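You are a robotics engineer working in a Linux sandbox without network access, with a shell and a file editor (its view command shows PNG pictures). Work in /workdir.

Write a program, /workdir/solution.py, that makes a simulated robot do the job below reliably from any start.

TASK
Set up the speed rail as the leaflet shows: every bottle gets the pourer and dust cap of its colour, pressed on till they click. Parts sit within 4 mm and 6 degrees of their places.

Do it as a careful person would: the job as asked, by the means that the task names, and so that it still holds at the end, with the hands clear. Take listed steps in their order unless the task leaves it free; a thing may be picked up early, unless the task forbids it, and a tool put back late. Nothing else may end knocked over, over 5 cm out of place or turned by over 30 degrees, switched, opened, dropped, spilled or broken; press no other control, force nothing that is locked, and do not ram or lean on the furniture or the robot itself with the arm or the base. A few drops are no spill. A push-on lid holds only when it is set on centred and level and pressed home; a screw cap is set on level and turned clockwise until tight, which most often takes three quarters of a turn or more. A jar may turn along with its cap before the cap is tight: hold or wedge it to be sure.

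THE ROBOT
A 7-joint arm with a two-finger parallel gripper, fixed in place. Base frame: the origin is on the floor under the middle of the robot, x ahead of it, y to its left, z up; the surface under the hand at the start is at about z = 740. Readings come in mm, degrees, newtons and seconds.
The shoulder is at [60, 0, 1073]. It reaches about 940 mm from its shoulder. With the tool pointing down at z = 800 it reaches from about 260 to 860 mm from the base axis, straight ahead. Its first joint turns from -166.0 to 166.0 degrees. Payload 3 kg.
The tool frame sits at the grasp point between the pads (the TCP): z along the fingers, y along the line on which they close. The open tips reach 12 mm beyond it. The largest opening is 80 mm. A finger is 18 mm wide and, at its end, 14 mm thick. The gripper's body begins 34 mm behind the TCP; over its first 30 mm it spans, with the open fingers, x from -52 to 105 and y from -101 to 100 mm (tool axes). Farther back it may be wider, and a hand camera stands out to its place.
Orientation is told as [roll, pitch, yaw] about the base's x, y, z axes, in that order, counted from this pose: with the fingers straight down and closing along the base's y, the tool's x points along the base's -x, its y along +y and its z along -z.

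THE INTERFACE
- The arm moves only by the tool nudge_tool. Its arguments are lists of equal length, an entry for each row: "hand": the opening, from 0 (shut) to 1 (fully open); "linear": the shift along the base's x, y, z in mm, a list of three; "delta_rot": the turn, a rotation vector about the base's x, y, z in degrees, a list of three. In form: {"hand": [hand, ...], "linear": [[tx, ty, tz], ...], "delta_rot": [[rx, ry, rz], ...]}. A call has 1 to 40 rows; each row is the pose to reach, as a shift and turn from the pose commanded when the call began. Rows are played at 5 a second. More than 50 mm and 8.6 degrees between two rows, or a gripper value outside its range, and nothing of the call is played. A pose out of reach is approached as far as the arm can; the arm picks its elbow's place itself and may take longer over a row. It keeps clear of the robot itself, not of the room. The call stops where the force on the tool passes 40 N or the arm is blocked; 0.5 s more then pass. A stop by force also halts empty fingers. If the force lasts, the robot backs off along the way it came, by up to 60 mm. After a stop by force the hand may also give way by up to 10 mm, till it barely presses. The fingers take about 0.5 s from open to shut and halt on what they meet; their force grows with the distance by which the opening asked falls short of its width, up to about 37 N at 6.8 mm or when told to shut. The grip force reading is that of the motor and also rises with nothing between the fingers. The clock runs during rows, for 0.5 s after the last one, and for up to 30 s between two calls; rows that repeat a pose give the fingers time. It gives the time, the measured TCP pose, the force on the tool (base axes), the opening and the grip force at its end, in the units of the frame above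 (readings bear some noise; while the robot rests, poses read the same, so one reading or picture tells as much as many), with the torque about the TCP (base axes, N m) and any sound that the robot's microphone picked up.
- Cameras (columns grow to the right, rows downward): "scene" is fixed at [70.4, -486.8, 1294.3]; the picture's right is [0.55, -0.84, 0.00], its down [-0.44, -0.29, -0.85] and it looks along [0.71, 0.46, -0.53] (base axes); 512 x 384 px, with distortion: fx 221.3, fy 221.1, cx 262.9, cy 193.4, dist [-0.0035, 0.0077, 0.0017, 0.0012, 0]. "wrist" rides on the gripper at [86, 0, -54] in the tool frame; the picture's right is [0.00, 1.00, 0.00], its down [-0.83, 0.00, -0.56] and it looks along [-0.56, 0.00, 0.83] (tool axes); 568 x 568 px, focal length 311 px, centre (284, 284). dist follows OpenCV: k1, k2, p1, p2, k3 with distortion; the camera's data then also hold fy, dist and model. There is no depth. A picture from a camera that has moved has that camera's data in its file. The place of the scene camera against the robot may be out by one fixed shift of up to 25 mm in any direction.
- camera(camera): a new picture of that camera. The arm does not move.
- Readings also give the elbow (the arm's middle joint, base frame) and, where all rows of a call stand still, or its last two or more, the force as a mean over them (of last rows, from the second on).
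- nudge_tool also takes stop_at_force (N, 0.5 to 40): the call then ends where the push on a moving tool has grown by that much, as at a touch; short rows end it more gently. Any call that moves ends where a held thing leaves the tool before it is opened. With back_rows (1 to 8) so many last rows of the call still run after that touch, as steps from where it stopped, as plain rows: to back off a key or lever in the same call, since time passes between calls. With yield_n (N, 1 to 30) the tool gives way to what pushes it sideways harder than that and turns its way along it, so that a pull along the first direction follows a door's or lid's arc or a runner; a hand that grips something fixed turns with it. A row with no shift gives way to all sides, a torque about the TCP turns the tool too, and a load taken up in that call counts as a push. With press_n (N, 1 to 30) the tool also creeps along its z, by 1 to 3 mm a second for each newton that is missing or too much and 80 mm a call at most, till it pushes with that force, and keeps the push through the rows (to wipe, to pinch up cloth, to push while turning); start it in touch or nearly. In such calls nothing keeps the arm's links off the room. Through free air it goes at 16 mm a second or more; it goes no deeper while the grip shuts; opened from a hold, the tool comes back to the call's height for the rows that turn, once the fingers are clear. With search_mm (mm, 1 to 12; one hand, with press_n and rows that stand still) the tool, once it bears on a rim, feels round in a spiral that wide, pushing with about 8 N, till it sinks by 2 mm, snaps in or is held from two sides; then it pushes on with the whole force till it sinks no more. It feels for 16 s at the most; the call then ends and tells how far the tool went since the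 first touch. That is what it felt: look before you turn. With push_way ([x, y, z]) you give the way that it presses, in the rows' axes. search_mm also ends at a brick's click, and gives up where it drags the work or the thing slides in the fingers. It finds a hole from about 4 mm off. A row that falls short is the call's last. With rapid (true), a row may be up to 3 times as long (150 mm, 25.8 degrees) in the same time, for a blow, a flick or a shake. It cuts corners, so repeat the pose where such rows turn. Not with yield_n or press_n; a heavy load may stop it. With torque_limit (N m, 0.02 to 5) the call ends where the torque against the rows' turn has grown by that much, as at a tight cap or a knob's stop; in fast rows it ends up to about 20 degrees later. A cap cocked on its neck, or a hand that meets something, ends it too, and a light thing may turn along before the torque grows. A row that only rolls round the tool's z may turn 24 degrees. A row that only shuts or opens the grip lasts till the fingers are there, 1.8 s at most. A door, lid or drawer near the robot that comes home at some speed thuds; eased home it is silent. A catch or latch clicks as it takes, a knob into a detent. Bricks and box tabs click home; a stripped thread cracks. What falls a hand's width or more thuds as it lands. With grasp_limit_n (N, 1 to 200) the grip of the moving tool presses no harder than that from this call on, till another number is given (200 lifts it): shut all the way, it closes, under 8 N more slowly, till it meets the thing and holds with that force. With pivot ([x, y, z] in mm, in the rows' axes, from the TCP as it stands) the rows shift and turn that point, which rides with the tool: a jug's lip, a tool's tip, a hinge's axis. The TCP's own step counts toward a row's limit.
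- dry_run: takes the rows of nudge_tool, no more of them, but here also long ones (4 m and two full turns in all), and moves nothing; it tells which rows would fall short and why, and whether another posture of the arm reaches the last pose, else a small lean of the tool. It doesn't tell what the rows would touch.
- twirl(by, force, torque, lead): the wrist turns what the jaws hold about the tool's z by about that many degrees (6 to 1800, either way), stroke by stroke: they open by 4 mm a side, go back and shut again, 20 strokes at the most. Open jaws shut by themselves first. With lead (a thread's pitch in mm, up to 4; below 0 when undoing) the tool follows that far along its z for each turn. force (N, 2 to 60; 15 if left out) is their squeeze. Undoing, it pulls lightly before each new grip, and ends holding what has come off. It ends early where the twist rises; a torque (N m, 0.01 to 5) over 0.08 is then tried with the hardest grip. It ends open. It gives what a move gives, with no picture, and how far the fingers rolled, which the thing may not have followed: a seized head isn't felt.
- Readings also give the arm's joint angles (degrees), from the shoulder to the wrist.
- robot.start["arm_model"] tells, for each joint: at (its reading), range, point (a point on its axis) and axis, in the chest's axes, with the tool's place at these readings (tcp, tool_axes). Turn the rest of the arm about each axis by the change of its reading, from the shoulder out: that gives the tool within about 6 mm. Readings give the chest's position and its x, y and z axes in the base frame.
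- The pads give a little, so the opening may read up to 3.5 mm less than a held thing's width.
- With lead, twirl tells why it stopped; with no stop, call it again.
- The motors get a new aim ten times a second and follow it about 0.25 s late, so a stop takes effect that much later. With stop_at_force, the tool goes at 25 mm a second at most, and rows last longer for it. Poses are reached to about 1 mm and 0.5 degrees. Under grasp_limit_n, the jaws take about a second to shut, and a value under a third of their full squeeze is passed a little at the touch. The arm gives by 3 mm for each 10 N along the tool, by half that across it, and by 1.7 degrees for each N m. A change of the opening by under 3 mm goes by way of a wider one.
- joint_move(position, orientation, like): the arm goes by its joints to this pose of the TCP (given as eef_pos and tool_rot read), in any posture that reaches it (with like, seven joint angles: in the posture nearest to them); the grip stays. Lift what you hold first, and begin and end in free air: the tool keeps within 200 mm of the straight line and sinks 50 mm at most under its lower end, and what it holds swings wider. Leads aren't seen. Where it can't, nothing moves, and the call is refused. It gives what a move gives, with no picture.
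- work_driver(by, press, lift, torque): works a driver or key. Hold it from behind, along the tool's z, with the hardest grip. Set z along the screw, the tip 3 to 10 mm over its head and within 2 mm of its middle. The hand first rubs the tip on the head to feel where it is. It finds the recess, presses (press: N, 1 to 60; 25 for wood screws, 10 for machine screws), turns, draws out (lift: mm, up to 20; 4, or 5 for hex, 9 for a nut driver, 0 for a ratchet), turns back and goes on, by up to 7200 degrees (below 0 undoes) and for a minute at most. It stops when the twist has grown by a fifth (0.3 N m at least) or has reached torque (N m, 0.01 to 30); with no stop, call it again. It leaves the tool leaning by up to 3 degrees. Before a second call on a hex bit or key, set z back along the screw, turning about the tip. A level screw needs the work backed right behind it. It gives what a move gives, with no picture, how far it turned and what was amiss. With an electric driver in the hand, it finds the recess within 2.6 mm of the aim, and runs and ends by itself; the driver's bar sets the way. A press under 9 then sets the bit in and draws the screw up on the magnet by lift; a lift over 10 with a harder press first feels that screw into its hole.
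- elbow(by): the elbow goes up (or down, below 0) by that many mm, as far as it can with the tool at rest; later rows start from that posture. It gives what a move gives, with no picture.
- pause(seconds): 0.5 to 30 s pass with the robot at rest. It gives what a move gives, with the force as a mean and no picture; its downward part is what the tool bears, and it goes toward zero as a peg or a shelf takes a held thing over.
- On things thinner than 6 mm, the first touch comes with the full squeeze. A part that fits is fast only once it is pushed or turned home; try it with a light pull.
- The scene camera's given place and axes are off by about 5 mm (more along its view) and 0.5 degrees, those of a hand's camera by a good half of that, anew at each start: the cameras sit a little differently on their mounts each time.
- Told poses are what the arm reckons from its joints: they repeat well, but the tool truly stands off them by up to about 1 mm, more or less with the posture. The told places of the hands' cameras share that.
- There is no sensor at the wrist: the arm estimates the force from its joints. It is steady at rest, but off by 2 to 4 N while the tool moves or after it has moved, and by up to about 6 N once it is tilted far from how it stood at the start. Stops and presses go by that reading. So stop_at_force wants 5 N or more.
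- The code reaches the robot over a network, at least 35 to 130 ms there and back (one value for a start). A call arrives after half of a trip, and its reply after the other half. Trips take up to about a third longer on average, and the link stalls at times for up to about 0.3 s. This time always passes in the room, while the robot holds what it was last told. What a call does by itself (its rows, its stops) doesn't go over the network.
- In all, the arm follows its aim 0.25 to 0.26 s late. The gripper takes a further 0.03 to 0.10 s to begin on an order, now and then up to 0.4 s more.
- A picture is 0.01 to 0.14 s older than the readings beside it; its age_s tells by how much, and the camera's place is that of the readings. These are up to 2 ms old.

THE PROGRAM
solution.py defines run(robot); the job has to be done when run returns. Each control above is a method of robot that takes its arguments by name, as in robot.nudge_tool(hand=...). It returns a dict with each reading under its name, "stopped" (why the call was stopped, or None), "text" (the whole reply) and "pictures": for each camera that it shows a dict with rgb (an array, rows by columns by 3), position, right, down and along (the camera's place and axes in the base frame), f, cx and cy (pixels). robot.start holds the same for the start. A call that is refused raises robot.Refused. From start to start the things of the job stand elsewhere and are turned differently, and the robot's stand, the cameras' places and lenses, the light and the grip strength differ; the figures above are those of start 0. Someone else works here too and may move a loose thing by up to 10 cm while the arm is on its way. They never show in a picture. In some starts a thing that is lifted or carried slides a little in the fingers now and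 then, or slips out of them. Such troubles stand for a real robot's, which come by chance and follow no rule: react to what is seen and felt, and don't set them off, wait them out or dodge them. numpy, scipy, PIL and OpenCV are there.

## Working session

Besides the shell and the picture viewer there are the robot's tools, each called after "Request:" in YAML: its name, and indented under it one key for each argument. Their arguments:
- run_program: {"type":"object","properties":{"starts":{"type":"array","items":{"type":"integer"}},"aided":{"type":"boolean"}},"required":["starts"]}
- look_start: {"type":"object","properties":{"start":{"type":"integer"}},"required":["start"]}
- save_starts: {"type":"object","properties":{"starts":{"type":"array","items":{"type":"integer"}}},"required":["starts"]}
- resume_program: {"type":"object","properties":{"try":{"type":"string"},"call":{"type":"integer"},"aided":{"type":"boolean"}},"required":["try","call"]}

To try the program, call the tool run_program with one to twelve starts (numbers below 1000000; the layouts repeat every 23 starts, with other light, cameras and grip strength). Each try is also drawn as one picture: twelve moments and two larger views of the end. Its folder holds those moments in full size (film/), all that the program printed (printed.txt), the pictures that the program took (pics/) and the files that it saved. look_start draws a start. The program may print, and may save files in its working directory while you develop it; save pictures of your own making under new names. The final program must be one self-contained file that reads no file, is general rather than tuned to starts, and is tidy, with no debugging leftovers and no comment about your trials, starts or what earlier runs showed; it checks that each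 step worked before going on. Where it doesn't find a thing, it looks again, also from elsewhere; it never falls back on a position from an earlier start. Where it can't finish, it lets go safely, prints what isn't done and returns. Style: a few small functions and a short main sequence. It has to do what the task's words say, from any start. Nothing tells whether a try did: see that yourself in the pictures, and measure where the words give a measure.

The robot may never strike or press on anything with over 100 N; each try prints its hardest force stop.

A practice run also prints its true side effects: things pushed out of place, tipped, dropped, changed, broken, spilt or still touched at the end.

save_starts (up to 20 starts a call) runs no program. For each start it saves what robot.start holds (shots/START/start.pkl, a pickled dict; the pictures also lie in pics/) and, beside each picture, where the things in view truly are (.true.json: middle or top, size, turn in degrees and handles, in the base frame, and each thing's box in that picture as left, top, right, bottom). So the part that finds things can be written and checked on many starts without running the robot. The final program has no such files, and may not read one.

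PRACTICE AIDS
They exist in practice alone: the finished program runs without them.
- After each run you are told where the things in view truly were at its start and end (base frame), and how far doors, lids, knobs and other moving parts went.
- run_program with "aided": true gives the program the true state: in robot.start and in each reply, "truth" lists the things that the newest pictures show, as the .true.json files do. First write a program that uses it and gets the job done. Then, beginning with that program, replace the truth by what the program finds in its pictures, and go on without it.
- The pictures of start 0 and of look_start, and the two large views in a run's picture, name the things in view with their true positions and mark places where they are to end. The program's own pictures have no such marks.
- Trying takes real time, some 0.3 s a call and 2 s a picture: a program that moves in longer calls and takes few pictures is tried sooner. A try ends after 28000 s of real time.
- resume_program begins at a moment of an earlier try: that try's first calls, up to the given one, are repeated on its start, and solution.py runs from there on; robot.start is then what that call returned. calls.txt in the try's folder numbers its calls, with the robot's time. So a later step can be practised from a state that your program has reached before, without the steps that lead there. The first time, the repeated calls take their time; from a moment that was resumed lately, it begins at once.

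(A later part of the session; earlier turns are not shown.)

```bash
cd /workdir && cat src/c_vision.py src/d_find.py
```

```text
# ---------------------------------------------------------------- pictures

EDGE_MARKS, TINT_MARKS = 72, 18
EDGE_TRUST = dict(paint=1.0, label=1.0, steel=0.7, black=0.6, glass=0.7, mirror=0.4)


def ramp(value, zero, one):
    return np.clip((value - zero) / (one - zero), 0, 1)


def blur(image, sigma):
    return cv2.GaussianBlur(image.astype(np.float32), (0, 0), sigma)


def sample(image, pixels):
    """The image's values at a table of pixel positions; zero outside."""
    return cv2.remap(image, pixels.astype(np.float32), None, cv2.INTER_LINEAR)


class View:
    """A picture from the wrist camera, whose true pose differs from the told one by the correction."""

    def __init__(self, picture, correction, opening):
        axes = Rotation.from_matrix(np.c_[picture["right"], picture["down"], picture["along"]]).as_matrix()
        self.told, self.correction, self.opening = frame(axes, picture["position"]), correction, opening
        self.picture, self.rgb, self.focus = picture, np.asarray(picture["rgb"], np.uint8), picture["f"]
        self.centre = np.float32([picture["cx"], picture["cy"]]) - 0.5

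    @property
    def pose(self):
        return self.told @ self.correction

    def pixels(self, in_camera):
        return in_camera[..., :2] * (self.focus / np.maximum(in_camera[..., 2:], 1)) + self.centre

    def project(self, points):
        return self.pixels(apply(inv(self.pose), points))

    def on_level(self, pixels, height):
        rays = np.c_[(pixels - self.centre) / self.focus, np.ones(len(pixels))] @ self.pose[:3, :3].T
        return self.pose[:3, 3] + rays * (height - self.pose[2, 3]) / rays[:, 2:]

    @cached_property
    def free(self):
        """1 where the hand does not hide the room."""
        free, to_camera = np.ones(self.rgb.shape[:2], np.float32), inv(CAMERA_MOUNT @ self.correction)
        for low, high in hand_boxes(self.opening)[:7]:
            corners = self.pixels(apply(to_camera, grid(*zip(low - 2, high + 2))))
            cv2.fillConvexPoly(free, cv2.convexHull(corners.astype(np.int32)), 0)
        return free

    @cached_property
    def tints(self):
        """For each colour, how much each pixel looks like it, from 0 to 255."""
        red, green, blue = cv2.split(np.log(blur(self.rgb, 0.8) + 12))
        rosy, sunny = red - green, green - blue
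        pale = np.interp(green, (3, 4, 4.8, 5.6), (0.9, 1, 0.8, 0.35)).astype(np.float32) - rosy - sunny
        pale -= np.clip(np.percentile(pale[self.free > 0], 35), -0.2, 0.1)
        plain = ramp(abs(rosy - 0.4 * sunny), 0.25, 0.12)
        dark = ramp(pale, 0.15, 0.35) * ramp(green, 5.05, 4.75)
        tints = dict(red=ramp(rosy - 0.4 * sunny, 0.35, 0.65),
                     green=ramp(rosy - 0.3 * sunny, -0.15, -0.35),
                     yellow=ramp(sunny - 1.5 * rosy, 0.35, 0.65) * ramp(rosy, -0.05, 0.03),
                     black=np.maximum(dark, ramp(green, 3.7, 3.3)) * ramp(abs(rosy - 0.4 * sunny - 0.1), 0.4, 0.22),
                     white=ramp(pale, 0.05, 0.3) * ramp(green - pale, 4.1, 4.4) * plain,
                     steel=ramp(pale, -0.05, 0.4) * plain)
        return {colour: np.uint8(255 * tint * self.free) for colour, tint in tints.items()}

    def tint(self, colour, pixels):
        return sample(self.tints[colour], pixels) / np.float32(255)

    @cached_property
    def edges(self):
        """Edge normals as vectors of the doubled angle, about 1000 long on a clear edge; from blurred to sharp."""
        shade = np.log(blur(self.rgb, 0.7) + 25)
        dx, dy = (cv2.Scharr(shade, -1, *order, scale=1 / 32) for order in ((1, 0), (0, 1)))
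        xx, yy, xy = (dx * dx).sum(2), (dy * dy).sum(2), (dx * dy).sum(2)
        edges = np.dstack([xx - yy, 2 * xy]) / (np.sqrt((xx + yy) * blur(xx + yy, 1.5)) + 0.002)[..., None]
        edges *= self.free[..., None]
        return np.int16([blur(edges, 3) * 2000, blur(edges, 1.3) * 1200, edges * 850])


@cache
def sketches(shape):
    """The shape as seen from each rise over its x axis: both ends of short edge strokes, then spots on and beside its paint."""
    def clear(points, way):
        ray = points[:, None] + np.geomspace(1, 150, 30)[:, None] * way
        within = (ray[..., 2] > 0) & (ray[..., 2] < shape.length)
        return ~(within & (norm(ray[..., :2], axis=2) < shape.radius_at(ray[..., 2]) - 0.2)).any(1)

    def spaced(weights, count):
        return np.searchsorted(np.cumsum(weights), (np.arange(count) + 0.5) * weights.sum() / count)

    def curves(eye):
        for finish, profile in shape.pieces:
            for height, radius in profile:
                sharp = height in profile[[0, -1], 0] and (shape.profile == (height, radius)).all(1).sum() == 1
                yield finish, sharp, height * UP + radius * circle
            for low, high in zip(profile, profile[1:]):
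                cosine, side = (high - low)[1] / (high - low)[0] * eye[2] / eye[0], np.linspace(low, high, len(circle))
                for angle in np.degrees(np.arccos(cosine)) * np.array([-1, 1]) if abs(cosine) < 1 else ():
                    yield finish, True, side[:, :1] * UP + side[:, 1:] * heading(angle)

    def sketch(eye):
        finish, sharp, lines = map(np.array, zip(*curves(eye)))
        finish, sharp = finish.repeat(len(circle)), sharp.repeat(len(circle))
        starts, strokes = lines.reshape(-1, 3), np.gradient(lines, axis=1).reshape(-1, 3)
        seen, rim = clear(starts, eye) * norm(np.cross(strokes, eye), axis=1), clear(starts, -eye)
        edge = spaced(seen * (sharp | rim) * [EDGE_TRUST[name] for name in finish], EDGE_MARKS)
        border = starts[spaced(seen * (finish == "paint") * (rim + 0.01), TINT_MARKS)] - middle
        beside = border + 5 * unit(border - np.outer(border @ eye, eye))
        facing = circle[spaced(np.maximum(circle @ eye + 0.05, 0), TINT_MARKS)]
        on = facing * (shape.radius_at(shape.middle) - 2.5) + np.resize([-3, 3], (TINT_MARKS, 1)) * UP
        return np.vstack([starts[edge], (starts + unit(strokes))[edge], middle + on, middle + beside])

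    circle, middle = heading(np.arange(0, 360, 6)), shape.middle * UP
    return np.float32([sketch(eye).T for eye in heading(0, np.arange(-88, 90, 4))])


def edge_support(view, starts, ends, sharpness):
    """How well the picture's edges run along these strokes."""
    dx, dy = ends[..., 0] - starts[..., 0], ends[..., 1] - starts[..., 1]
    edge = sample(view.edges[sharpness], starts) / np.float32(1000)
    return np.maximum((edge[..., 0] * (dy * dy - dx * dx) - edge[..., 1] * 2 * dx * dy) / (dx * dx + dy * dy + 1e-9), -0.2)


def likeness(views, part, middles, axes, sharpness=2):
    """How much the views look as if the part were in each of these poses (about 0 to 1)."""
    totals = np.zeros((5, len(middles)))
    for view in views:
        feet, up = apply(inv(view.pose), middles - part.shape.middle * axes), axes @ view.pose[:3, :3]
        eye = -unit(feet + part.shape.middle * up)
        across = unit(np.cross(up, eye))
        marks = sketches(part.shape)[np.minimum((180 - between(eye, up)) // 4, 44).astype(int)]
        marks = np.float32(np.stack([np.cross(across, up), across, up], 2)) @ marks + np.float32(feet[..., None])
        starts, ends, spots = np.split(view.pixels(marks.transpose(0, 2, 1)), [EDGE_MARKS, 2 * EDGE_MARKS], 1)
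        inside, outside = np.split(view.tint(part.colour, spots), 2, 1)
        totals += [values.mean(1) for values in (edge_support(view, starts, ends, sharpness), sample(view.free, starts),
                                                 inside, outside, sample(view.free, spots))]
    edges, (inside, outside) = totals[0] / (totals[1] + 0.1), totals[2:4] / (totals[4] + 0.1)
    return (0.8 * edges + 0.2 * (inside - outside)) * ramp(inside, -0.05, 0.3)


def climb(score, start, spread, rounds=16):
    """The numbers near the start with the best score, and that score; from blurred edges to sharp ones."""
    random, best, scatter = np.random.default_rng(0), np.array(start, float), np.diag(np.square(spread))
    for step in range(rounds):
        steps = random.multivariate_normal(0 * best, scatter, 40 * len(best))
        elite = steps[np.argsort(score(best + steps, (step > 0) + (step > 6)))[-4 * len(best):]]
        best, scatter = best + elite.mean(0), 0.3 * scatter + 0.7 * elite.T @ elite / len(elite)
    return best, score(best[None], 2)[0]


# ---------------------------------------------------------------- finding things in pictures

TAG_COLOURS = dict(green=(60, 130, 40), red=(200, 40, 35), white=(225, 215, 200), yellow=(225, 185, 40))
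# How far round each bottle its name runs, and how far off the middle of the label it is printed.
NAME_ARCS = dict(black=(115, 0), yellow=(115, -2), white=(83, 1), red=(115, 0), green=(59, -2))


def guess_bench(view):
    """Frames that put the rail's red and green tags on blobs of those colours, each with how grey the rail then is."""
    def blobs(colour):
        _, _, stats, centres = cv2.connectedComponentsWithStats(np.uint8(view.tints[colour] > 127))
        return view.on_level(centres[1:][stats[1:, cv2.CC_STAT_AREA] > 20], RAIL_TOP)

    top = np.r_[grid([37], range(-205, 210, 15), [RAIL_TOP]), grid([-37, -20, 0, 20], range(-149, 212, 72), [RAIL_TOP])]
    for red, green, twist in product(blobs("red"), blobs("green"), (0, -2, 2, -4, 4)):
        if 60 < norm(red - green) < 85:
            rotation = turn((bearing(red - green) - 90 + twist) * UP)
            bench = frame(rotation, (red + green) / 2 - rotation @ (TAG_X, -77, RAIL_TOP))
            yield view.tint("steel", view.project(apply(bench, top))[None]).mean() - abs(twist) / 300, bench


def landmarks():
    """The tags on the rail and the holes in the block: their places and how they look from above, 2 pixels a mm."""
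    def pattern(cover, colour, ground):
        return np.float32(ground + np.clip(cover + 0.5, 0, 1)[..., None] * np.subtract(colour, ground))

    x, y = abs(np.mgrid[-15:16, -60:61] / 2)
    for colour, rgb in TAG_COLOURS.items():
        yield np.array([TAG_X, POCKET_Y[colour], RAIL_TOP]), pattern(np.minimum(5 - x, 24 - y), rgb, (85, 80, 78))
    for hole in BLOCK_HOLES:
        yield np.array(hole), pattern(9.25 - np.hypot(*np.mgrid[-26:27, -26:27] / 2), (30, 20, 10), (200, 150, 90))


def sight_landmarks(view, bench):
    """The place and the pixel of each landmark that the view shows clearly."""
    for place, pattern in landmarks():
        rows, columns = np.add(pattern.shape[:2], 80)
        patch = place + grid(range(rows), range(columns), [0]) / 2 - (rows // 2 / 2, columns // 2 / 2, 0)
        pixels = view.project(apply(bench, patch)).reshape(rows, columns, 2)
        fits = cv2.matchTemplate(np.float32(sample(view.rgb, pixels)), pattern, cv2.TM_CCOEFF_NORMED)
        row, column = np.unravel_index(fits.argmax(), fits.shape)
        found = pixels[row:row + rows - 80, column:column + columns - 80]
        if fits.max() > 0.84 and sample(view.free, found).min() > 0.5:
            yield place, found[len(found) // 2, found.shape[1] // 2]


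def calibrate(views, bench):
    """The camera's correction and the bench frame that explain the landmarks in all views."""
    sightings = [(inv(view.told), *sighting) for view in views for sighting in sight_landmarks(view, bench)]
    if len(sightings) < 20:
        raise Trouble("too little of the rail is in sight")
    to_told, places, pixels = map(np.array, zip(*sightings))

    def frames(numbers):
        return frame(turn(numbers[:3]), numbers[3:6]), bench @ frame(turn(numbers[6] * UP), (*numbers[7:], 0))

    def misses(numbers):
        correction, moved = frames(numbers)
        return (views[0].pixels(apply(inv(correction) @ to_told @ moved, places[:, None])[:, 0]) - pixels).ravel()

    fit = least_squares(misses, np.zeros(9), loss="soft_l1", f_scale=0.3)
    if np.median(abs(fit.fun)) > 1:
        raise Trouble("the pictures of the rail do not agree")
    return frames(fit.x)


def find_leaflet(views, bench):
    """The frame of the leaflet's foot edge, where white paper borders on the wood."""
    def poses(numbers):
        return bench @ frame(turn(numbers[:, 2:] * UP) @ turn(30 * Y), numbers * (1, 1, 0) + TABLE * UP)

    def contrast(numbers, sharpness):
        gap, total = (14, 6, 2.5)[sharpness], 0
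        for out, view in product((gap, -gap), views):
            border = np.r_[grid([0], range(-200, 201, 20), [-out]), grid([0], [-210 - out, 210 + out], range(10, 150, 15))]
            total -= out * view.tint("steel", view.project(apply(poses(numbers), border))).mean(1)
        return total

    tries = grid(range(110, 240, 10), range(-200, 201, 10), range(-12, 13, 4))
    return poses(climb(contrast, tries[contrast(tries, 0).argmax()], (6, 6, 2))[0][None])[0]


def views_of(world, views, part, point):
    """The nearest few of the views that show this point."""
    views = [view for view in views if sample(view.free, view.project(point + part.shape.radius * CORNERS)[None]).mean() > 0.7]
    views.sort(key=lambda view: norm(view.pose[:3, 3] - point))
    return [view for view in views if world.in_sight(point, view.pose[None, :3, 3], part)[0] > 0][:5]


def over_wood(world, view):
    """A weight for each pixel: high where the background is the bare table or board."""
    def outline(pose, box):
        return cv2.convexHull(view.project(apply(pose, grid(*zip(*box)))).astype(np.int32))

    weight = np.ones_like(view.free)
    for fixture in (outline(world.bench, RAIL_BOX), outline(world.leaflet, LEAFLET_BOX)):
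        cv2.fillConvexPoly(weight, fixture, 0.12)
    return weight * view.free


def likely_spots(world, views, part):
    """Free spots of the table over which the views agree on the part's colour, the likeliest first."""
    xs, ys = range(-440, 370, 3), range(-720, 720, 3)
    flat, found = apply(world.bench, grid(xs, ys, [0])).reshape(len(xs), len(ys), 3), []
    for height in part.shape.shows_at:
        spots, agreed, seen = flat + (world.ground(flat) + height)[..., None] * UP, 0, 0.7
        for view in views:
            pixels = view.project(spots)
            weight = sample(over_wood(world, view), pixels)
            tint = np.maximum(view.tint(part.colour, pixels), view.tint("steel", pixels) / 2 * (part.shape is BOTTLE))
            agreed, seen = agreed + tint * weight, seen + weight
        blob = blur(agreed / seen, part.shape.radius / 6) - 0.7 * blur(agreed / seen, part.shape.radius / 2)
        peaks = (blob == ndimage.maximum_filter(blob, 5, mode="constant", cval=1)) & (blob > 0.03)
        free = world.distance(spots[peaks], world.placed([part])) > 0.4 * part.shape.radius
        found += zip(blob[peaks][free], spots[peaks][free])
    spots = []
    for _, spot in sorted(found, key=first, reverse=True):
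        if all(norm((spot - other)[:2]) > 0.7 * part.shape.radius for other in spots):
            spots.append(spot)
    return spots[:8]


def fit_pose(views, part, poses, spread):
    """The best of a family of poses, each made from a row of numbers near zero: (likeness, part)."""
    numbers, score = climb(lambda rows, sharpness: likeness(views, part, *poses(rows), sharpness), np.zeros(len(spread)), spread)
    return score, part.at(*(values[0] for values in poses(numbers[None])))


def settle(views, guess):
    """Fits a roughly known pose to the views; its height and slope change only if that is clearly better."""
    across, rise = turn(swing(UP, guess.axis)).T[:2], 90 - between(guess.axis, UP)

    def slid(rows):
        return guess.middle + rows * (1, 1, 0), heading(bearing(guess.axis) + np.degrees(rows[:, 2] / guess.shape.length), rise)

    def loose(rows):
        return level.middle + rows[:, :3], unit(level.axis + rows[:, 3:] @ across / guess.shape.length)

    score, level = fit_pose(views, guess, slid, (3, 3, 6))
    better, tilted = fit_pose(views, guess, loose, (2, 2, 3, 5, 5))
    return (better, tilted) if better > score + (0.06 if rise > 89 else 0.015) else (score, level)


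def guess_poses(world, views, part, spot):
    """The best standing pose near this spot and the best lying ones, either way round, each after its likeness."""
    def best(axis, along):
        forward = heading(bearing(axis))
        spots = spot + grid(along, np.linspace(-0.4, 0.4, 5) * shape.radius) @ [forward, np.cross(UP, forward)]
        axes = np.tile(axis, (len(spots), 1))
        middles = world.resting(shape, spots, axes)
        scores = likeness(views, part, middles, axes, 0)
        return scores.max(), part.at(middles[scores.argmax()], axis)

    shape = part.shape
    shifts = shape.middle - np.arange(0.2 * shape.length, 0.75 * shape.length, 4.5)
    lying = [best(heading(*angles), shifts) for angles in product(range(0, 360, 12), shape.rises)]
    one_way = max(lying, key=first)
    other_way = max((pair for pair in lying if pair[1].axis[:2] @ one_way[1].axis[:2] < 0), key=first)
    return best(UP, np.linspace(-0.4, 0.4, 5) * shape.radius), one_way, other_way


def recognise(world, views, part, spots):
    """The poses near these spots that look most like the part, each after its likeness."""
    guesses = []
    for spot in spots:
        near = views_of(world, views, part, spot)
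        guesses += [(*guess, near) for guess in guess_poses(world, near[:4], part, spot)] if len(near) > 1 else []
    return [settle(near, guess) for _, guess, near in sorted(guesses, key=first)[-6:]]


def find_parts(world, views, parts):
    """Gives each of these parts the pose that looks most like it; those that are not seen get none."""
    def turn_of(part):  # the things that are hardest to mistake come first
        return 3 if part.shape is not BOTTLE else dict(black=1, white=2).get(part.colour, 0)

    for part in parts:
        part.foot = None
    for _, group in groupby(sorted(parts, key=turn_of), turn_of):
        finds = [(*find, part) for part in group for find in recognise(world, views, part, likely_spots(world, views, part))]
        for score, found, part in sorted(finds, key=first, reverse=True):
            if score > 0.25 and part.foot is None and world.distance(found.skin, world.placed()).min() > -7:
                part.foot, part.axis = found.foot, found.axis


def slid_in_hand(view, held, may_swing):
    """The held part's new pose in the tool frame, if it has clearly slid down or swung between the pads."""
    tool = view.told @ inv(CAMERA_MOUNT)
    down = unit(-tool[2, :3] * (1, 0, 1))

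    def poses(rows):  # down, across, toward a pad, swing
        swung = turn(rows[:, 3:] * Y)
        return swung @ held.middle + abs(rows[:, :1]) * down + rows[:, 1:3] @ [np.cross(Y, down), Y], swung @ held.axis

    def fit(usual, share):
        def score(rows, sharpness):
            middles, axes = poses(rows)
            doubt = np.square(rows / usual).sum(1) / 40
            return likeness([view], held, apply(tool, middles), axes @ tool[:3, :3].T, sharpness) - doubt

        return climb(score, np.zeros(4), np.multiply(usual, share))[::-1]

    loose = (8, 1, 1, 30 if may_swing else 3)
    firm, _ = fit((1, 1, 1, 2), 0.7)
    best, numbers = max((fit(loose, share) for share in (0.2, (0.6, 0.5, 0.5, 0.1), (0.2, 0.5, 0.5, 0.8))), key=first)
    return held.at(*(values[0] for values in poses(numbers[None]))) if best > max(firm + 0.1, 0.28) else None


def label_bearing(views, bottle):
    """The direction in which a standing bottle's label faces; where no view shows it, the middle of the hidden side."""
    angles, lettered = np.arange(360), np.zeros(360)
    band = bottle.foot + bottle.shape.radius * heading(angles) + np.arange(55, 66)[:, None, None] * bottle.axis
    for view in views:
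        shade = np.log(np.maximum(sample(view.rgb, view.project(band)).mean(2), 60) + 25)
        strokes = ramp(np.sort(ndimage.black_tophat(shade, (1, 9)), 0)[-3], 0.1, 0.2)
        aside = abs(wrap(angles - bearing(view.pose[:3, 3] - bottle.foot)))
        clear = ramp(aside, 55, 40) * sample(view.free, view.project(band)).min(0)
        lettered += (ndimage.grey_closing(strokes, 15, mode="wrap") - 0.5) * clear + aside / 1e5
    usual, off_centre = NAME_ARCS[bottle.colour]
    fits = [width * ndimage.uniform_filter1d(lettered, width, mode="wrap") - 0.05 * abs(width - usual)
            for width in range(usual - 14, usual + 15, 2)]
    return np.max(fits, 0).argmax() - off_centre
```

```bash
cd /workdir && cat src/e_plan.py
```

```text
# ---------------------------------------------------------------- planning how to move a part

# Where the pads may pinch each shape: (height, cost). Costs from ASIDE_ONLY on are too loose for seating it.
ASIDE_ONLY, SCOOP = 40, 70
PINCHES = {BOTTLE: [(131, 0), (86, 40), (74, 40), (60, 40), (40, 55), (22, 65), (10, 75)],
           POURER: [(28.5, 0), (25.5, 2), (44, 45), (9, 60)],
           CAP: [(24, 0), (19, 2), (12, 40), (5, 55)],
           JIGGER: [(68, 0), (54, 3), (35, 40), (77, 40), (10, 50)]}
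EASY = {True: 35, False: 70}  # the cost up to which a move is easy, for an upright part and a lying one
EXTRA_MOVE = 20  # the cost of one more move as such
CREEP_LEVER, SWING_LEVER = 33, 40  # with its weight farther to the side, a bottle creeps or swings between the pads
ALL_ROUND = frame(turn(np.arange(0, 360, 7.5)[:, None] * UP), np.zeros(3))
FINGER_BALLS = sum(len(box_balls(*box, radius)) for box, radius in zip(hand_boxes(0), (3, 3, 5, 5, 5, 5)))


@dataclass(eq=False)
class Hold:
    """A way to hold a shape: the tool's pose beside the upright shape, which may be turned about its axis."""
    pose: np.ndarray
    width: float
    widest: float
    cost: float


@dataclass
class Stance:
    """A pose of the tool at a part, and how far the fingers open there."""
    cost: float = np.inf
    pose: np.ndarray = None
    opening: int = 0


@dataclass
class Move:
    """How a part gets to a goal; the cost is infinite if there is no way."""
    cost: float = np.inf
    part: Part = None
    goal: Part = None
    hold: Hold = None
    pick: Stance = None
    drop: Stance = None

    def __bool__(self):
        return bool(self.cost < np.inf)


def pinches(shape):
    """Holds with the pads on either side of the axis, the fingers at each slant to it, the plainest first."""
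    for (height, cost), slant, shallow in product(PINCHES[shape], sorted(range(-140, 141, 10), key=abs), (0, 3, 5.5)):
        rotation, across = turn(slant * Y) @ TOOL_DOWN, abs(np.sin(np.radians(slant)))
        pose = frame(rotation, height * UP - 3 * rotation[:, 2] + shallow * np.sign(slant) * X)
        x, _, z = apply(pose, grid(range(-9, 10), [0], range(-6, 13))).T
        width = 2 * np.sqrt(np.max(shape.radius_at(z) ** 2 - x ** 2))
        balls = hand_balls(round(width))
        balls = balls[balls[:, 3] > 3]
        room = min((shape.distance(apply(pose, balls[:, :3]), -drop * UP, UP) - balls[:, 3]).min() for drop in (0, 10))
        if room > 2.5 and (across > 0.4 or not shallow):
            yield Hold(pose, width, 2 * shape.radius_at(np.arange(z.min(), shape.length)).max(), cost + 1.5 * shallow)


def scoops(shape):
    """Rough holds, askew or end to end, that get a small lying part out of a corner."""
    axis = heading(0, shape.rises[0])
    lying = Part(shape, "", shape.depth(axis) * UP - 0.45 * shape.length * axis * (1, 1, 0), axis)
    for yaw, pitch, aside, tips in product(range(0, 360, 20), range(-45, 46, 15), (0, -5, 5), (3, 6)):
        rotation = tool_rotation(pitch * Y, yaw)
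        ends = lying.skin @ rotation[:, 1]
        pads = (ends.max() + ends.min()) / 2 * rotation[:, 1] + aside * heading(yaw) + (tips + 9 * abs(rotation[2]).sum()) * UP
        pose = inv(lying.pose) @ frame(rotation, pads - 3 * rotation[:, 2])
        yield Hold(pose, 10, np.ptp(ends), SCOOP + 2 * abs(aside) + tips + 20 * abs(rotation[0, 1]))


@cache
def holds(shape):
    return [*pinches(shape), *(scoops(shape) if shape in (POURER, CAP) else ())]


def lever(poses, part):
    """How far to the side of the fingers a bottle's weight hangs."""
    return norm((poses[..., :3, 3] - part.foot - 56 * part.axis)[..., :2], axis=-1) * (part.shape is BOTTLE)


def all_round(hold, part):
    """The tool's poses for this hold all round the part, and what each costs by the tool's lean and the load's lever."""
    poses = part.pose @ (ALL_ROUND if hold.cost < SCOOP else ALL_ROUND[:not part.upright]) @ hold.pose
    lean, skew, load = between(poses[:, :3, 2], -UP), abs(poses[:, 2, 1]), lever(poses, part)
    usable = (lean < 76) & (skew < 0.45)
    return poses[usable], (lean / 6 + lean ** 2 / 250 + 40 * skew + load / 3 + 70 * (load > SWING_LEVER))[usable]


def best_stance(arm, hold, part, others):
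    """The easiest of the ways round the part that leave room for the hand and the arm."""
    def room(balls):
        return np.min(arm.world.distance(apply(poses, balls[:, :3]), others) - balls[:, 3], 1, initial=99)

    def crowding(room, least, scale):
        return np.where(room > least, scale / np.clip(room, least, 12 * least) - scale / 12 / least, np.inf)

    poses, cost = all_round(hold, part)
    cost = cost + crowding(room(hand_balls(0)[FINGER_BALLS:]), 3, 100)
    poses, cost = poses[cost < np.inf], cost[cost < np.inf]
    openings = round(hold.widest) + np.array([16, 8])
    fingers = np.array([crowding(room(hand_balls(opening)[:FINGER_BALLS]), 1.2, 25) for opening in openings]) + [[0], [6]]
    cost, openings = cost + fingers.min(0), openings[fingers.argmin(0)]
    poses, openings, cost = (values[cost < np.inf] for values in (poses, openings, cost))
    if not len(poses):
        return Stance()
    wrist, joints = arm.wrist_clearance(poses, others)
    twist = abs(wrap(lean_and_yaw(poses)[1] - bearing(poses[:, :3, 3])))
    cost = cost + crowding(wrist, 5, 100) + crowding(joints, 5, 100) + twist / 30
    for failed in arm.failed:
        cost += 40 * ((norm((poses - failed)[:, :3, 3], axis=1) < 70) & (norm((poses - failed)[:, :3, :3], axis=(1, 2)) < 0.6))
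    return Stance(cost.min(), poses[cost.argmin()], openings[cost.argmin()])


class Site:
    """A part in some pose among other parts, and the best stance that each hold has there."""

    def __init__(self, arm, part, others):
        self.part, self.stance = part, cache(lambda hold: best_stance(arm, hold, part, others))
        self.least_cost = cache(lambda hold: np.min(all_round(hold, part)[1], initial=np.inf))

    @property
    def in_reach(self):
        return any(self.stance(hold).cost < np.inf for hold in holds(self.part.shape))


def plan_move(start, end):
    """The easiest way to pick a part up at one site and to let go of it at another."""
    best, part, goal = Move(), start.part, end.part
    usable = [hold for hold in holds(part.shape) if hold.cost < ASIDE_ONLY or not goal.done]
    for least, hold in sorted(((hold.cost + start.least_cost(hold) + end.least_cost(hold), hold) for hold in usable), key=first):
        if least >= best.cost - 5:
            break
        pick = start.stance(hold)
        if hold.cost + pick.cost >= best.cost or (goal.upright and lever(pick.pose, part) > CREEP_LEVER):
            continue
        if (cost := hold.cost + pick.cost + end.stance(hold).cost) < best.cost:
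            best = Move(cost, part, goal, hold, pick, end.stance(hold))
    return best


def others_by_then(world, part):
    """The other parts as they will be when the turn of this one comes."""
    before = [] if part.shape is BOTTLE else STEPS[:STEPS.index(part.shape) + 1]
    return [world.seated(other) if other.shape in before else other for other in world.placed([part])]


def plan_direct(arm, part, others):
    return plan_move(Site(arm, part, others), Site(arm, arm.world.seated(part), others))


def spare_spots(world, part):
    """A few roomy spots on the table in front of the board, within easy reach, the best first."""
    spots = apply(world.bench, grid(range(-320, -225 - int(part.shape.length / 3), 15), range(-460, 461, 20), [TABLE]))
    taken = np.vstack([other.skin for other in world.placed()])
    room = norm((spots[:, None] - taken)[..., :2], axis=2).min(1) - part.shape.length / 2
    cost = abs(norm(spots[:, :2], axis=1) - 480) / 4 + norm(spots - part.foot, axis=1) / 25 - np.minimum(room, 90)
    for _ in range(5):
        spot = spots[cost.argmin()]
        cost[norm(spots - spot, axis=1) < 100] = np.inf
        yield spot


def poses_on(world, part, spot):
    """Ways to leave the part on a spot: standing and, unless it stands now, lying with its top away from the robot."""
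    shape = part.shape
    lying = [] if part.upright else heading(bearing(spot) + np.arange(-110, 111, 55), shape.rises[0])
    return [part.at(world.resting(shape, spot + (shape.middle - shape.length / 2) * axis, axis), axis) for axis in [UP, *lying]]


def plan_aside(arm, part):
    """A move to a spare spot, from which the part will be easy to seat, at once or after it has been stood up."""
    world, best, lowest = arm.world, Move(), np.inf
    now, then = world.placed([part]), others_by_then(world, part)
    start, seat = Site(arm, part, now), Site(arm, world.seated(part), then)
    for spot in spare_spots(world, part) if start.in_reach else ():
        standing, *lying = (Site(arm, goal, then) for goal in poses_on(world, part, spot))
        from_standing = plan_move(standing, seat).cost
        for site in (standing, *lying):
            move = plan_move(start, Site(arm, site.part, now))
            if move.cost + from_standing >= lowest:
                continue
            onward = min(plan_move(site, seat).cost, plan_move(site, standing).cost + EXTRA_MOVE + from_standing)
            if move.cost + onward < lowest:
                best, lowest = move, move.cost + onward
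        if lowest < best.cost + EASY[part.upright] + EXTRA_MOVE:
            break
    return best


def plan_clearing(arm, part, movable, depth=2):
    """A move that sets the part aside or, if it is hemmed in, one of the movable parts that is in its way."""
    def free_without(*gone):
        return Site(arm, part, world.placed([part, *gone, *(rider for other in gone for rider in world.riders(other))])).in_reach

    world, movable = arm.world, [other for other in movable if other is not part]
    gaps = [(norm((part.skin - other.middle)[:, :2], axis=1).min(), other) for other in movable]
    near = [other for gap, other in sorted(gaps, key=lambda pair: (pair[1].done, pair[0])) if gap < 220]
    move = plan_aside(arm, part)
    if move or not depth or free_without() or not free_without(*near):
        return move
    for other in [other for other in near if free_without(other)] + near:
        move = move or plan_clearing(arm, other, movable, depth - 1)
    return move


def plan_seating(arm, part):
    """The next move toward seating the part: straight to its seat if that is easy, else by way of a spare spot."""
    others = arm.world.placed([part])
    direct = plan_direct(arm, part, others)
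    if direct.cost < EASY[part.upright] + 25 * part.moves:
        return direct
    detour = plan_aside(arm, part) if direct else plan_clearing(arm, part, [other for other in others if not other.done])
    return detour if detour.cost + EXTRA_MOVE < direct.cost else direct


def plan_turn(arm, bottle, by):
    """The hold, the first stance and the last pose for turning a bottle in its pocket; beside a pourer, only part of the way."""
    def turned(angle, place):
        return frame(turn(angle * UP), place) @ shifted(stance.pose, -bottle.foot)

    site, by = Site(arm, bottle, arm.world.placed([bottle])), np.clip(by, -40, 40) if arm.world.riders(bottle) else by
    hold = next((hold for hold in holds(BOTTLE) if hold.cost < ASIDE_ONLY and site.stance(hold).cost < np.inf), None)
    if hold is None:
        raise Trouble(f"there is no room to turn the {bottle}")
    stance, offset = site.stance(hold), abs(by) / 9  # the last joint has more room to the left
    start, end = turned(offset - by / 2, bottle.foot), turned(offset + by / 2, arm.world.seated(bottle).foot)
    return hold, Stance(0, start, stance.opening), end


def will_be_hemmed_in(arm, part):
    """Whether the bottles in the rail will make it much harder to get at the part."""
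    later = plan_direct(arm, part, others_by_then(arm.world, part)).cost
    return later > EASY[part.upright] and later >= plan_direct(arm, part, []).cost + 15
```

```bash
cd /workdir && cat src/f_eyes.py src/g_job.py; cat dev/trace.py dev/drill.py
```

```text
# ---------------------------------------------------------------- looking

CLEARLY_THERE = 0.4  # the least likeness of a part in close views


class Eyes:
    """Takes the wrist camera to where it sees well, and keeps the world up to date."""

    def __init__(self, arm):
        self.arm, self.world, self.correction = arm, arm.world, np.eye(4)

    def snap(self):
        return View(self.arm.robot.camera(camera="wrist")["pictures"]["wrist"], self.correction, self.arm.reply["grip_width"])

    def view_poses(self, point, distance):
        """Tool poses that have the point in the clear part of the picture, the camera's places, and what each costs."""
        yaw, pitch, across, up, farther = grid((-80, -40, 0, 40, 80, 120), range(-35, 40, 18), (-27, 0, 27), (-3, 12, 27), (0, 50, 110)).T
        rotation = tool_rotation(pitch[:, None] * Y, yaw + bearing(point))
        sight = unit(np.c_[np.tan(np.radians(np.c_[across, -up])), np.ones(len(up))]) @ CAMERA_MOUNT[:3, :3].T
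        eyes = point - (distance + farther)[:, None] * np.einsum("nij,nj->ni", rotation, sight)
        cost = abs(yaw) / 12 + abs(pitch) / 6 + abs(across) / 9 + abs(up - 12) / 6 + farther / 6
        return frame(rotation, eyes - rotation @ CAMERA_MOUNT[:3, 3]), eyes, cost

    def look(self, point, sides, distance, part=None):
        """Views of the point from as near to these directions as the arm gets."""
        if self.arm.twisted:
            self.arm.unwind()
        poses, eyes, cost = self.view_poses(point, distance)
        room, joints = self.arm.clearance(poses)
        cost += 1000 * ((room < 22) | (joints < 12)) - 4 * np.clip(self.world.in_sight(point, eyes, part), -12, 12)
        views = []
        for side in sides:
            apart = np.min([between(unit(eyes - point), unit(view.pose[:3, 3] - point)) for view in views], 0, initial=36)
            for k in np.argsort(cost + 0.8 * between(unit(eyes - point), side) - 1.5 * apart)[:5]:
                if cost[k] < 900 and self.arm.try_travel(poses[k]):
                    views.append(self.snap())
                    break
        return views

    def look_closely(self, part, point):
        sides = heading(bearing(-point) + np.array([80, 0, -80]), np.array([64, 52, 64]))
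        return self.look(point, sides, 150 + 0.6 * part.shape.length, part)

    def find_bench(self):
        """Finds the rail and the leaflet, and on the rail's marks how the camera truly sits. Gives views of the whole table."""
        arm, world, views = self.arm, self.world, []
        for side in (15, 45, -15, 75, -45, 30, 0):
            arm.unwind(side)
            views.append(self.snap())
            grey, bench = max(guess_bench(views[-1]), key=first, default=(0, None))
            if grey > 0.7:
                break
        else:
            raise Trouble("the rail is not in sight")
        world.bench, world.leaflet = bench, find_leaflet(views, bench)
        for yaw, pitch, roll in ((0, -10, 0), (70, 20, 0), (0, 10, 25), (-70, 20, 0), (0, 10, -25), (0, 35, 0)):
            rotation = tool_rotation((roll, pitch, 0), bearing(bench[:3, 0]) + yaw)
            if arm.try_travel(frame(rotation, apply(bench, (-70, 50, RAIL_TOP)) - rotation @ apply(CAMERA_MOUNT, (0, -50, 355)))):
                views.append(self.snap())
        views += self.sweep()
        self.correction, world.bench = calibrate(views, bench)
        views = [View(view.picture, self.correction, view.opening) for view in views]
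        world.leaflet, world.unknown = find_leaflet(views, world.bench), 0
        return views

    def sweep(self, shift=0):
        """Views of the whole table."""
        views = []
        for x, y in [(-190, y) for y in (-420, -140, 140, 420)] + [(110, y) for y in (420, 140, -140, -420)]:
            point = apply(self.world.bench, (x + shift, y + shift, BOARD))
            views += self.look(point, heading(bearing(-point) + shift + np.array([75, -75]), 68), 340)
        return views

    def survey(self):
        """Finds the bench and, roughly, all the parts."""
        find_parts(self.world, self.find_bench(), self.world.parts)

    def measure(self, part):
        """Looks closely at where the part is thought to be; tells whether it is there."""
        centre = part.foot + part.shape.length / 2 * part.axis
        views = self.look_closely(part, centre)
        guesses = [part] + [guess for _, guess in guess_poses(self.world, views, part, centre)]
        score, found = max((settle(views, guess) for guess in guesses), key=first)
        if len(views) > 1 and score > CLEARLY_THERE:
            part.foot, part.axis = found.foot, found.axis
            return True
        return False

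    def search(self, parts, near=None):
        """Looks for parts round a place, then all over the table, twice from different sides."""
        for shift in ([] if near is None else [None]) + [40, -40]:
            if shift is None:
                views = self.look(near * (1, 1, 0) + BOARD * UP, heading(bearing(-near) + np.array([130, 45, -45, -130]), 66), 270)
            else:
                views = self.sweep(shift)
            find_parts(self.world, views, parts)
            for part in parts:
                if part.foot is not None and not self.measure(part):
                    part.foot = None
            parts = [part for part in parts if part.foot is None]
            if not parts:
                return

    def locate(self, part):
        if not self.measure(part):
            self.search([part], near=part.foot)

    def locate_all(self, parts):
        missing = [part for part in parts if part.foot is None]
        if missing:
            self.search(missing)
        for part in sorted((part for part in parts if part not in missing), key=lambda part: bearing(part.foot)):
            self.locate(part)

    def look_after_mishap(self, part, where):
        """Finds a part again that may have fallen at this place, and the loose ones that it may have hit."""
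        self.arm.robot.pause(seconds=3)
        seated = self.world.seated(part)
        if part.foot is None and norm((where - seated.foot)[:2]) < 25:
            part.foot, part.axis = seated.foot + 5 * UP, UP
        if part.foot is None:
            self.search([part], near=where)
        else:
            self.locate(part)
        for other in self.world.placed([part]):
            if not other.done and norm((other.middle - where)[:2]) < 70 + part.shape.length:
                self.locate(other)

    def confirm(self, part, within):
        """Tells from one picture whether the part is still this near to where it was."""
        view = self.snap()
        score, found = fit_pose([view], part, lambda rows: (part.middle + rows @ [X, Y], np.tile(part.axis, (len(rows), 1))), (1.5, 1.5))
        return score > 0.3 and norm(found.foot - part.foot) < within

    def follow_hold(self, may_swing):
        """Looks whether the held part has slid in the fingers, and notes where it now is."""
        slid = slid_in_hand(self.snap(), self.arm.held, may_swing)
        self.arm.held = slid or self.arm.held
        return bool(slid)

    def check_seat(self, part, clicked=False):
        """Looks at the part's seat from the front of the rail and notes whether it sits there. Gives the views."""
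        goal, front = self.world.seated(part), bearing(-self.world.bench[:3, 0])
        views = self.look(goal.middle, heading(front + np.array([40, 0, -40]), 35), 130 + 0.7 * part.shape.length, part)
        score, found = settle(views, goal)
        seen = score > CLEARLY_THERE - 0.1 and norm(found.foot - goal.foot) < 3.5 and between(found.axis, UP) < 5
        if seen:
            part.foot, part.axis = found.foot, found.axis
        part.done = bool(seen or clicked)
        return views


# ---------------------------------------------------------------- handling the parts

HOVER = 45.0  # how far over a grasp or a goal the last straight stretch begins


def hover_over(pose):
    """The pose from which the fingers come down on either side of a part."""
    return shifted(pose, HOVER * unit(UP - pose[2, 1] * pose[:3, 1]))


def take(arm, part, hold, stance):
    """From the hover pose, grips the part."""
    stop = arm.play(line(arm.pose, stance.pose, 5), settle=1, stop_at_force=10)
    if stop and norm((arm.pose - stance.pose)[:3, 3]) > 3:
        arm.failed.append(stance.pose)
        raise Trouble(f"the way down to the {part} is blocked")
    if not max(hold.width - 5, 3) < arm.grip(0) < hold.widest + 4:
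        arm.failed.append(stance.pose)
        arm.grip(stance.opening)
        raise Trouble(f"the fingers missed the {part}")
    arm.held, part.foot, part.done = part.moved(inv(arm.pose)), None, False


def rise(arm, by=HOVER):
    if stop := arm.play(line(arm.pose, shifted(arm.pose, by * UP), 8)):
        raise Trouble(stop)


def pose_for(arm, goal, about):
    """The tool's pose, turned about like this one, at which the held part is at the goal."""
    rotation = turn(swing(about[:3, :3] @ arm.held.axis, goal.axis)) @ about[:3, :3]
    return frame(rotation, goal.foot - rotation @ arm.held.foot)


def stance_for(arm, goal):
    """The easiest stance in which the held part is at the goal, for the hold as it now is."""
    width = arm.reply["grip_width"]
    return best_stance(arm, Hold(inv(arm.held.pose), width, width, 0), goal, arm.world.placed())


def carry(arm, eyes, move):
    """Brings the held part over its goal, and anew if it slides on the way; gives the pose at which it will be there."""
    may_swing = lever(arm.pose, arm.held.moved(arm.pose)) > SWING_LEVER
    rise(arm, HOVER + 110 * may_swing)
    slid = eyes.follow_hold(may_swing)
    for _ in range(3):
        stance = stance_for(arm, move.goal) if slid else move.drop
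        if stance.cost == np.inf:
            break
        pose = pose_for(arm, move.goal, stance.pose)
        arm.travel(shifted(pose, HOVER * UP), onward=[pose])
        if not (slid := eyes.follow_hold(may_swing)):
            return pose
    raise Trouble(f"the {move.part} has slid too far in the fingers")


def lower(arm, pose, beyond, force):
    """Goes down to the pose, and a little beyond, until it meets this force; gives the height left."""
    arm.play(line(arm.pose, shifted(pose, -beyond * UP), 3.5), settle=1, stop_at_force=force)
    return (arm.pose - pose)[2, 3]


def feel_in(arm, force):
    """Feels round for the hole on whose rim the held part has landed."""
    arm.play([arm.pose], settle=5, press_n=force, search_mm=5, push_way=[0, 0, -1])
    arm.pose = read_pose(arm.reply)


def set_down(arm, pose, into_pocket):
    if lower(arm, pose, 1, 7) > 12 and into_pocket:
        feel_in(arm, 9)
        if lower(arm, frame(arm.pose[:3, :3], (*arm.pose[:2, 3], pose[2, 3])), 1, 7) > 12:
            raise Trouble(f"the {arm.held} does not go into its pocket")


def press_on(arm, pose):
    """Presses the held part home; tells whether it clicked."""
    arm.heard = ""
    if lower(arm, pose, 8, 14) > 8 and "snap" not in arm.heard:
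        feel_in(arm, 16)
    if "snap" not in arm.heard:
        if (arm.pose - pose)[2, 3] > 8:
            raise Trouble(f"the {arm.held} does not go on")
        lower(arm, arm.pose, 12, 22)
    return "snap" in arm.heard


def let_go(arm, part, opening):
    left = arm.held.moved(arm.pose)
    arm.held, part.foot, part.axis = None, left.foot, left.axis
    arm.grip(opening)
    rise(arm)


def face_label(arm, eyes, bottle):
    """Turns a bottle in its pocket until its label faces the front."""
    for _ in range(8):
        off = wrap(bearing(-arm.world.bench[:3, 0]) - label_bearing(eyes.check_seat(bottle), bottle))
        if not bottle.done or abs(off) < 3:
            return
        hold, start, end = plan_turn(arm, bottle, off)
        arm.travel(hover_over(start.pose), start.opening)
        take(arm, bottle, hold, start)
        rise(arm, 4)
        arm.play(next(arm.routes(shifted(end, 4 * UP), 40)), settle=1)
        lower(arm, end, 2, 7)
        let_go(arm, bottle, start.opening)
    eyes.check_seat(bottle)


def approach(arm, eyes, move):
    """Goes over the part; tells whether it is still where the move expects it."""
    part, expected = move.part, move.part.foot
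    for looked_again in (False, True):
        arm.travel(hover_over(move.pick.pose), move.pick.opening, [move.pick.pose])
        if eyes.confirm(part, 12 if looked_again else 4):
            return True
        eyes.locate(part)
        if part.foot is None or norm(part.foot - expected) > 3:
            return False
    arm.failed.append(move.pick.pose)
    return False


def carry_out(arm, eyes, move):
    """Makes one move and looks how it ended."""
    part, goal = move.part, move.goal
    if approach(arm, eyes, move):
        push_on = goal.done and arm.world.host(part)
        loosely_on = push_on and norm((part.foot - goal.foot) / (4, 4, 12)) < 1
        take(arm, part, move.hold, move.pick)
        pose = pose_for(arm, goal, arm.pose) if loosely_on else carry(arm, eyes, move)
        clicked = press_on(arm, pose) if push_on else set_down(arm, pose, goal.done)
        let_go(arm, part, move.drop.opening)
        part.moves += 1
        if goal.done and part.shape is BOTTLE:
            face_label(arm, eyes, part)
        elif goal.done:
            eyes.check_seat(part, clicked)
        if not part.done:
            eyes.locate(part)


def put_away(arm, part):
    """Sets the held part down on a spare spot or, failing that, on whatever is under it."""
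    world, width, now = arm.world, arm.reply["grip_width"], arm.held.moved(arm.pose)
    for goal in (goal for spot in spare_spots(world, now) for goal in poses_on(world, now, spot)):
        stance = stance_for(arm, goal)
        if stance.cost < np.inf and arm.try_travel(shifted(stance.pose, HOVER * UP), onward=[stance.pose]):
            break
    lower(arm, arm.pose, arm.held.moved(arm.pose).skin[:, 2].min() - TABLE, 7)
    let_go(arm, part, width + 12)


def free_hand(arm, part):
    """After a mishap, backs off upward and empties the hand."""
    with suppress(Trouble):
        if arm.pose[2, 3] < 1020:
            rise(arm)
    with suppress(Trouble):
        if arm.held:
            put_away(arm, part)


def attempt(arm, eyes, move):
    """Makes a move; if it goes wrong, frees the hand and finds the part and its neighbours again."""
    try:
        carry_out(arm, eyes, move)
    except Trouble as trouble:
        print(f"Trying again: {trouble}.")
        where = arm.pose[:3, 3]
        free_hand(arm, move.part)
        eyes.look_after_mishap(move.part, where)


# ---------------------------------------------------------------- the job

def set_free(arm, eyes, part):
    """Sets a small part aside if the bottles in the rail will be in its way; where they already are, they come out again."""
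    world, moves = arm.world, part.moves
    for _ in range(8):
        if part.foot is None or part.moves > moves or not will_be_hemmed_in(arm, part):
            return
        if not (move := plan_clearing(arm, part, [other for other in world.placed() if not (other.done and world.host(other))])):
            return
        attempt(arm, eyes, move)


def seat(arm, eyes, part):
    """Brings a part to its place, in as many moves as that takes; tells whether it is there."""
    host = arm.world.host(part)
    for _ in range(10):
        if part.done or (host and not (host.done and arm.world.named(BOTTLE, part.colour).done)):
            break
        if part.foot is None:
            eyes.search([part])
        if part.foot is None or not (move := plan_seating(arm, part)):
            break
        attempt(arm, eyes, move)
    return part.done


def set_up_rail(arm, eyes):
    """Goes through the leaflet's steps in order. A step that is stuck starts a new round; only the last round passes over it."""
    parts = arm.world.parts
    eyes.survey()
    for rounds_left in (3, 2, 1, 0):
        eyes.locate_all([part for part in parts if not part.done])
        for part in parts:
            if not part.done and part.shape is not BOTTLE:
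                set_free(arm, eyes, part)
        for shape in STEPS:
            in_turn = sorted((part for part in parts if part.shape is shape), key=lambda part: part.foot is None or part.upright)
            if not all([seat(arm, eyes, part) for part in in_turn]) and rounds_left:
                break


def run(robot):
    world = World([Part(shape, colour) for shape in STEPS for colour in (["steel"] if shape is JIGGER else COLOURS)])
    arm = Arm(robot, world)
    try:
        set_up_rail(arm, Eyes(arm))
    except (Trouble, robot.Refused) as trouble:
        print(f"Stopped: {trouble}.")
    with suppress(Trouble, robot.Refused):
        free_hand(arm, arm.held)
        arm.unwind()
    left = [str(part) for part in world.parts if not part.done]
    print(f"Not done: {', '.join(left)}." if left else "The speed rail is set up.")


# ======== development tracing (never part of the final file)
import pickle as _pickle, time as _time, traceback as _tb
np.set_printoptions(precision=1, suppress=True, linewidth=200)
_S = dict(truth={}, n=0, pics=[], arm=None, depth=0, t=0)
_NAME = dict(black='rum', yellow='pineapple', white='syrup', red='bitter', green='lime')
def _log(*a): print('%4d %5.0f %4.0f' % (_S['n'], _S['t'], _time.process_time()), ' ' * _S['depth'], *a, file=_S['f'], flush=True)
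def _tname(p): return 'short jigger' if p.shape is JIGGER else f'small {_NAME[p.colour]} bottle' if p.shape is BOTTLE else str(p)
def _err(p):
    if p is None or p.foot is None: return 'nowhere'
    w = _S['arm'].world; s = f'{apply(inv(w.bench), p.foot)} tilt {between(p.axis, UP):.1f}'
    t = _S['truth'].get(_tname(p))
    return s + (f" ERR {p.foot + p.axis * p.shape.length / 2 - t['centre']} truetilt {t['tilt']} yaw {t['yaw']}" if t else '')
class _Robot:
    def __init__(s, r): s.r, s.start, s.Refused = r, r.start, r.Refused
    def __getattr__(s, k):
        def call(**kw):
            rep = getattr(s.r, k)(**kw); _S['n'] += 1; _S['t'] = rep.get('t', _S['t'])
            if k == 'camera':
                _S['truth'].update({t['name']: t for t in rep.get('truth', [])}); p = rep['pictures'][kw['camera']]; a = _S['arm']
                _S['pics'].append(dict(p, rgb=cv2.imencode('.png', p['rgb'])[1], n=_S['n'], tag=_S.get('tag'), truth=rep.get('truth'), opening=a.reply['grip_width'], pose=a.pose,
                                       held=a.held and (str(a.held), a.held.foot, a.held.axis), parts=[(str(q), q.foot, q.axis, q.done) for q in a.world.parts]))
            elif k == 'dry_run':
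                if 'fall short' in rep['text']: _log('DRY', rep['text'].split('(', 1)[-1][:70].replace('\n', ' '), np.round(_S['arm'].reply['joint angles']))
            elif (rep['stopped'] and 'as was asked' not in rep['stopped']) or rep.get('heard') or 'press_n' in kw or 'out of reach' in rep['text'] or k != 'nudge_tool':
                _log('>', k, {a: b for a, b in kw.items() if a not in ('hand', 'linear', 'delta_rot', 'like', 'position', 'orientation')}, 'STOP' if rep['stopped'] else '', (rep['stopped'] or '')[:110], rep.get('heard'), 'F', rep['wrist_force'], 'w', rep['grip_width'], 'at', rep['eef_pos'], rep['text'].split('\n')[0][:300] if 'press_n' in kw else '')
            return rep
        return call
def _wrap(owner, name, before=None, after=None):
    g = owner if isinstance(owner, dict) else None
    f = g.get(name) if g else getattr(owner, name, None)
    if f is None: return
    def w(*a, **k):
        if before: _log(name, before(*a, **k))
        _S['depth'] += 1; old = _S.get('tag'); _S['tag'] = name + ' ' + ' '.join(str(x) for x in a if isinstance(x, Part))
        try: r = f(*a, **k)
        except Exception as e:
            if not getattr(e, 'told', 0): _log('EXC', name, repr(e)); e.told = 1
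            raise
        finally: _S['depth'] -= 1; _S['tag'] = old
        if after and (txt := after(r, *a, **k)): _log(name, '=', txt)
        return r
    g.__setitem__(name, w) if g else setattr(owner, name, w)
def _desc(m):
    if not m: return 'NONE'
    h = m.hold; sl = np.degrees(np.arctan2(-h.pose[0, 2], -h.pose[2, 2])); q = h.pose[:3, 3] + 3 * h.pose[:3, 2]
    return f"{m.part} -> {'SEAT' if m.goal.done else _err(m.goal).split(' ERR')[0]} " + 'h%.0f sl%.0f off%.1f cost %.0f+%.0f+%.0f lean %.0f op %d' % (q[2], sl, abs(q[0]), h.cost, m.pick.cost, m.drop.cost, between(m.pick.pose[:3, 2], -UP), m.pick.opening)
def _q(a): return f"q {np.round(a.reply['joint angles']).astype(int)}"
_G = globals()
_wrap(Arm, '__init__', after=lambda r, s, *a: _S.update(arm=s))
_wrap(Eyes, '__init__', after=lambda r, s, *a: _S.update(eyes=s))
_wrap(Eyes, 'find_bench', after=lambda r, s: f"{len(r)} {s.world.bench[:3, 3]} {s.correction[:3, 3]} leaflet {(inv(s.world.bench) @ s.world.leaflet)[:3, 3]}")
_wrap(Eyes, 'measure', after=lambda r, s, p, *a: f"{p} {r} {max(_S.pop('sc', [0])):.2f} {_err(p)}")
_wrap(Eyes, 'search', before=lambda s, ps, near=None: [str(p) for p in ps])
_wrap(Eyes, 'confirm', after=lambda r, s, p, *a: f"{r} {_S['fit'][0]:.2f} {_S['fit'][1].foot - p.foot}")
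_wrap(Eyes, 'check_seat', after=lambda r, s, p, *g: f"{p} {p.done} {max(_S.pop('sc', [0])):.2f} {_err(p)}")
_wrap(_G, 'find_parts', after=lambda r, w, v, ps, *a: [str(p) for p in ps if p.foot is None])
_wrap(_G, 'carry_out', before=lambda a, e, m: _desc(m))
_wrap(_G, 'carry')
_wrap(_G, 'put_away', before=lambda *a: '')
_wrap(_G, 'press_on')
_wrap(_G, 'plan_seating', after=lambda r, a, p: '' if r else f'NO PLAN {p}')
_wrap(_G, 'take', after=lambda r, a, p, h, st: f"w {a.reply['grip_width']} of {h.width:.1f} F {a.reply['finger_force']} {_q(a)}")
_wrap(_G, 'slid_in_hand', after=lambda r, v, h, *a: f"prior {_err(h.moved(_S['arm'].pose)).split('tilt', 1)[1]}" + (f" SLID {r.foot - h.foot} swing {swing(h.axis, r.axis)[1]:.1f} | fit {_err(r.moved(_S['arm'].pose)).split('tilt', 1)[1]}" if r else ''))
_wrap(_G, 'lower', after=lambda r, a, *x: f"{r:.1f} F {a.reply['wrist_force']}")
_wrap(_G, 'label_bearing', after=lambda r, v, b: str(r))
def _spy(name, note):
    f = _G[name]
    def w(*a, **k):
        r = f(*a, **k); note(r); return r
    _G[name] = w
_spy('settle', lambda r: _S.setdefault('sc', []).append(r[0]) if not _S['tag'].startswith('find_parts') else None)
_spy('fit_pose', lambda r: _S.update(fit=r))
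_run = run
def run(robot):
    _S['f'] = open('log.txt', 'w')
    try: _run(_Robot(robot))
    except Exception: _log(_tb.format_exc()); print(_tb.format_exc()[-400:])
    w = _S['arm'].world; _log('END', [str(p) for p in w.parts if not p.done])
    _pickle.dump(dict(shots=_S['pics'], bench=w.bench, leaflet=w.leaflet, C=_S['eyes'].correction), open('shots.pkl', 'wb'))


# ======== practice drill: lets go of two small parts near the rail to exercise the recovery
_carry = carry
def carry(arm, eyes, move):
    pose = _carry(arm, eyes, move)
    rng = _S.setdefault('rng', np.random.default_rng(int(abs(eyes.correction[0, 3]) * 1000)))
    todo = _S.setdefault('drill', dict(zip(('white pourer', 'red dust cap'), rng.permutation([0, 75]))))
    if move.goal.done and str(move.part) in todo:
        back = todo.pop(str(move.part))
        arm.play(line(arm.pose, shifted(arm.pose, back * arm.world.bench[:3, 0] + rng.uniform(-14, 14, 3) * (1, 1, 0)), 10))
        if back: arm.play(line(arm.pose, shifted(arm.pose, -40 * UP), 10))
        _log('DRILL', move.part, back); arm.held = None; arm.grip(50)
        raise Trouble('drill')
    return pose
```

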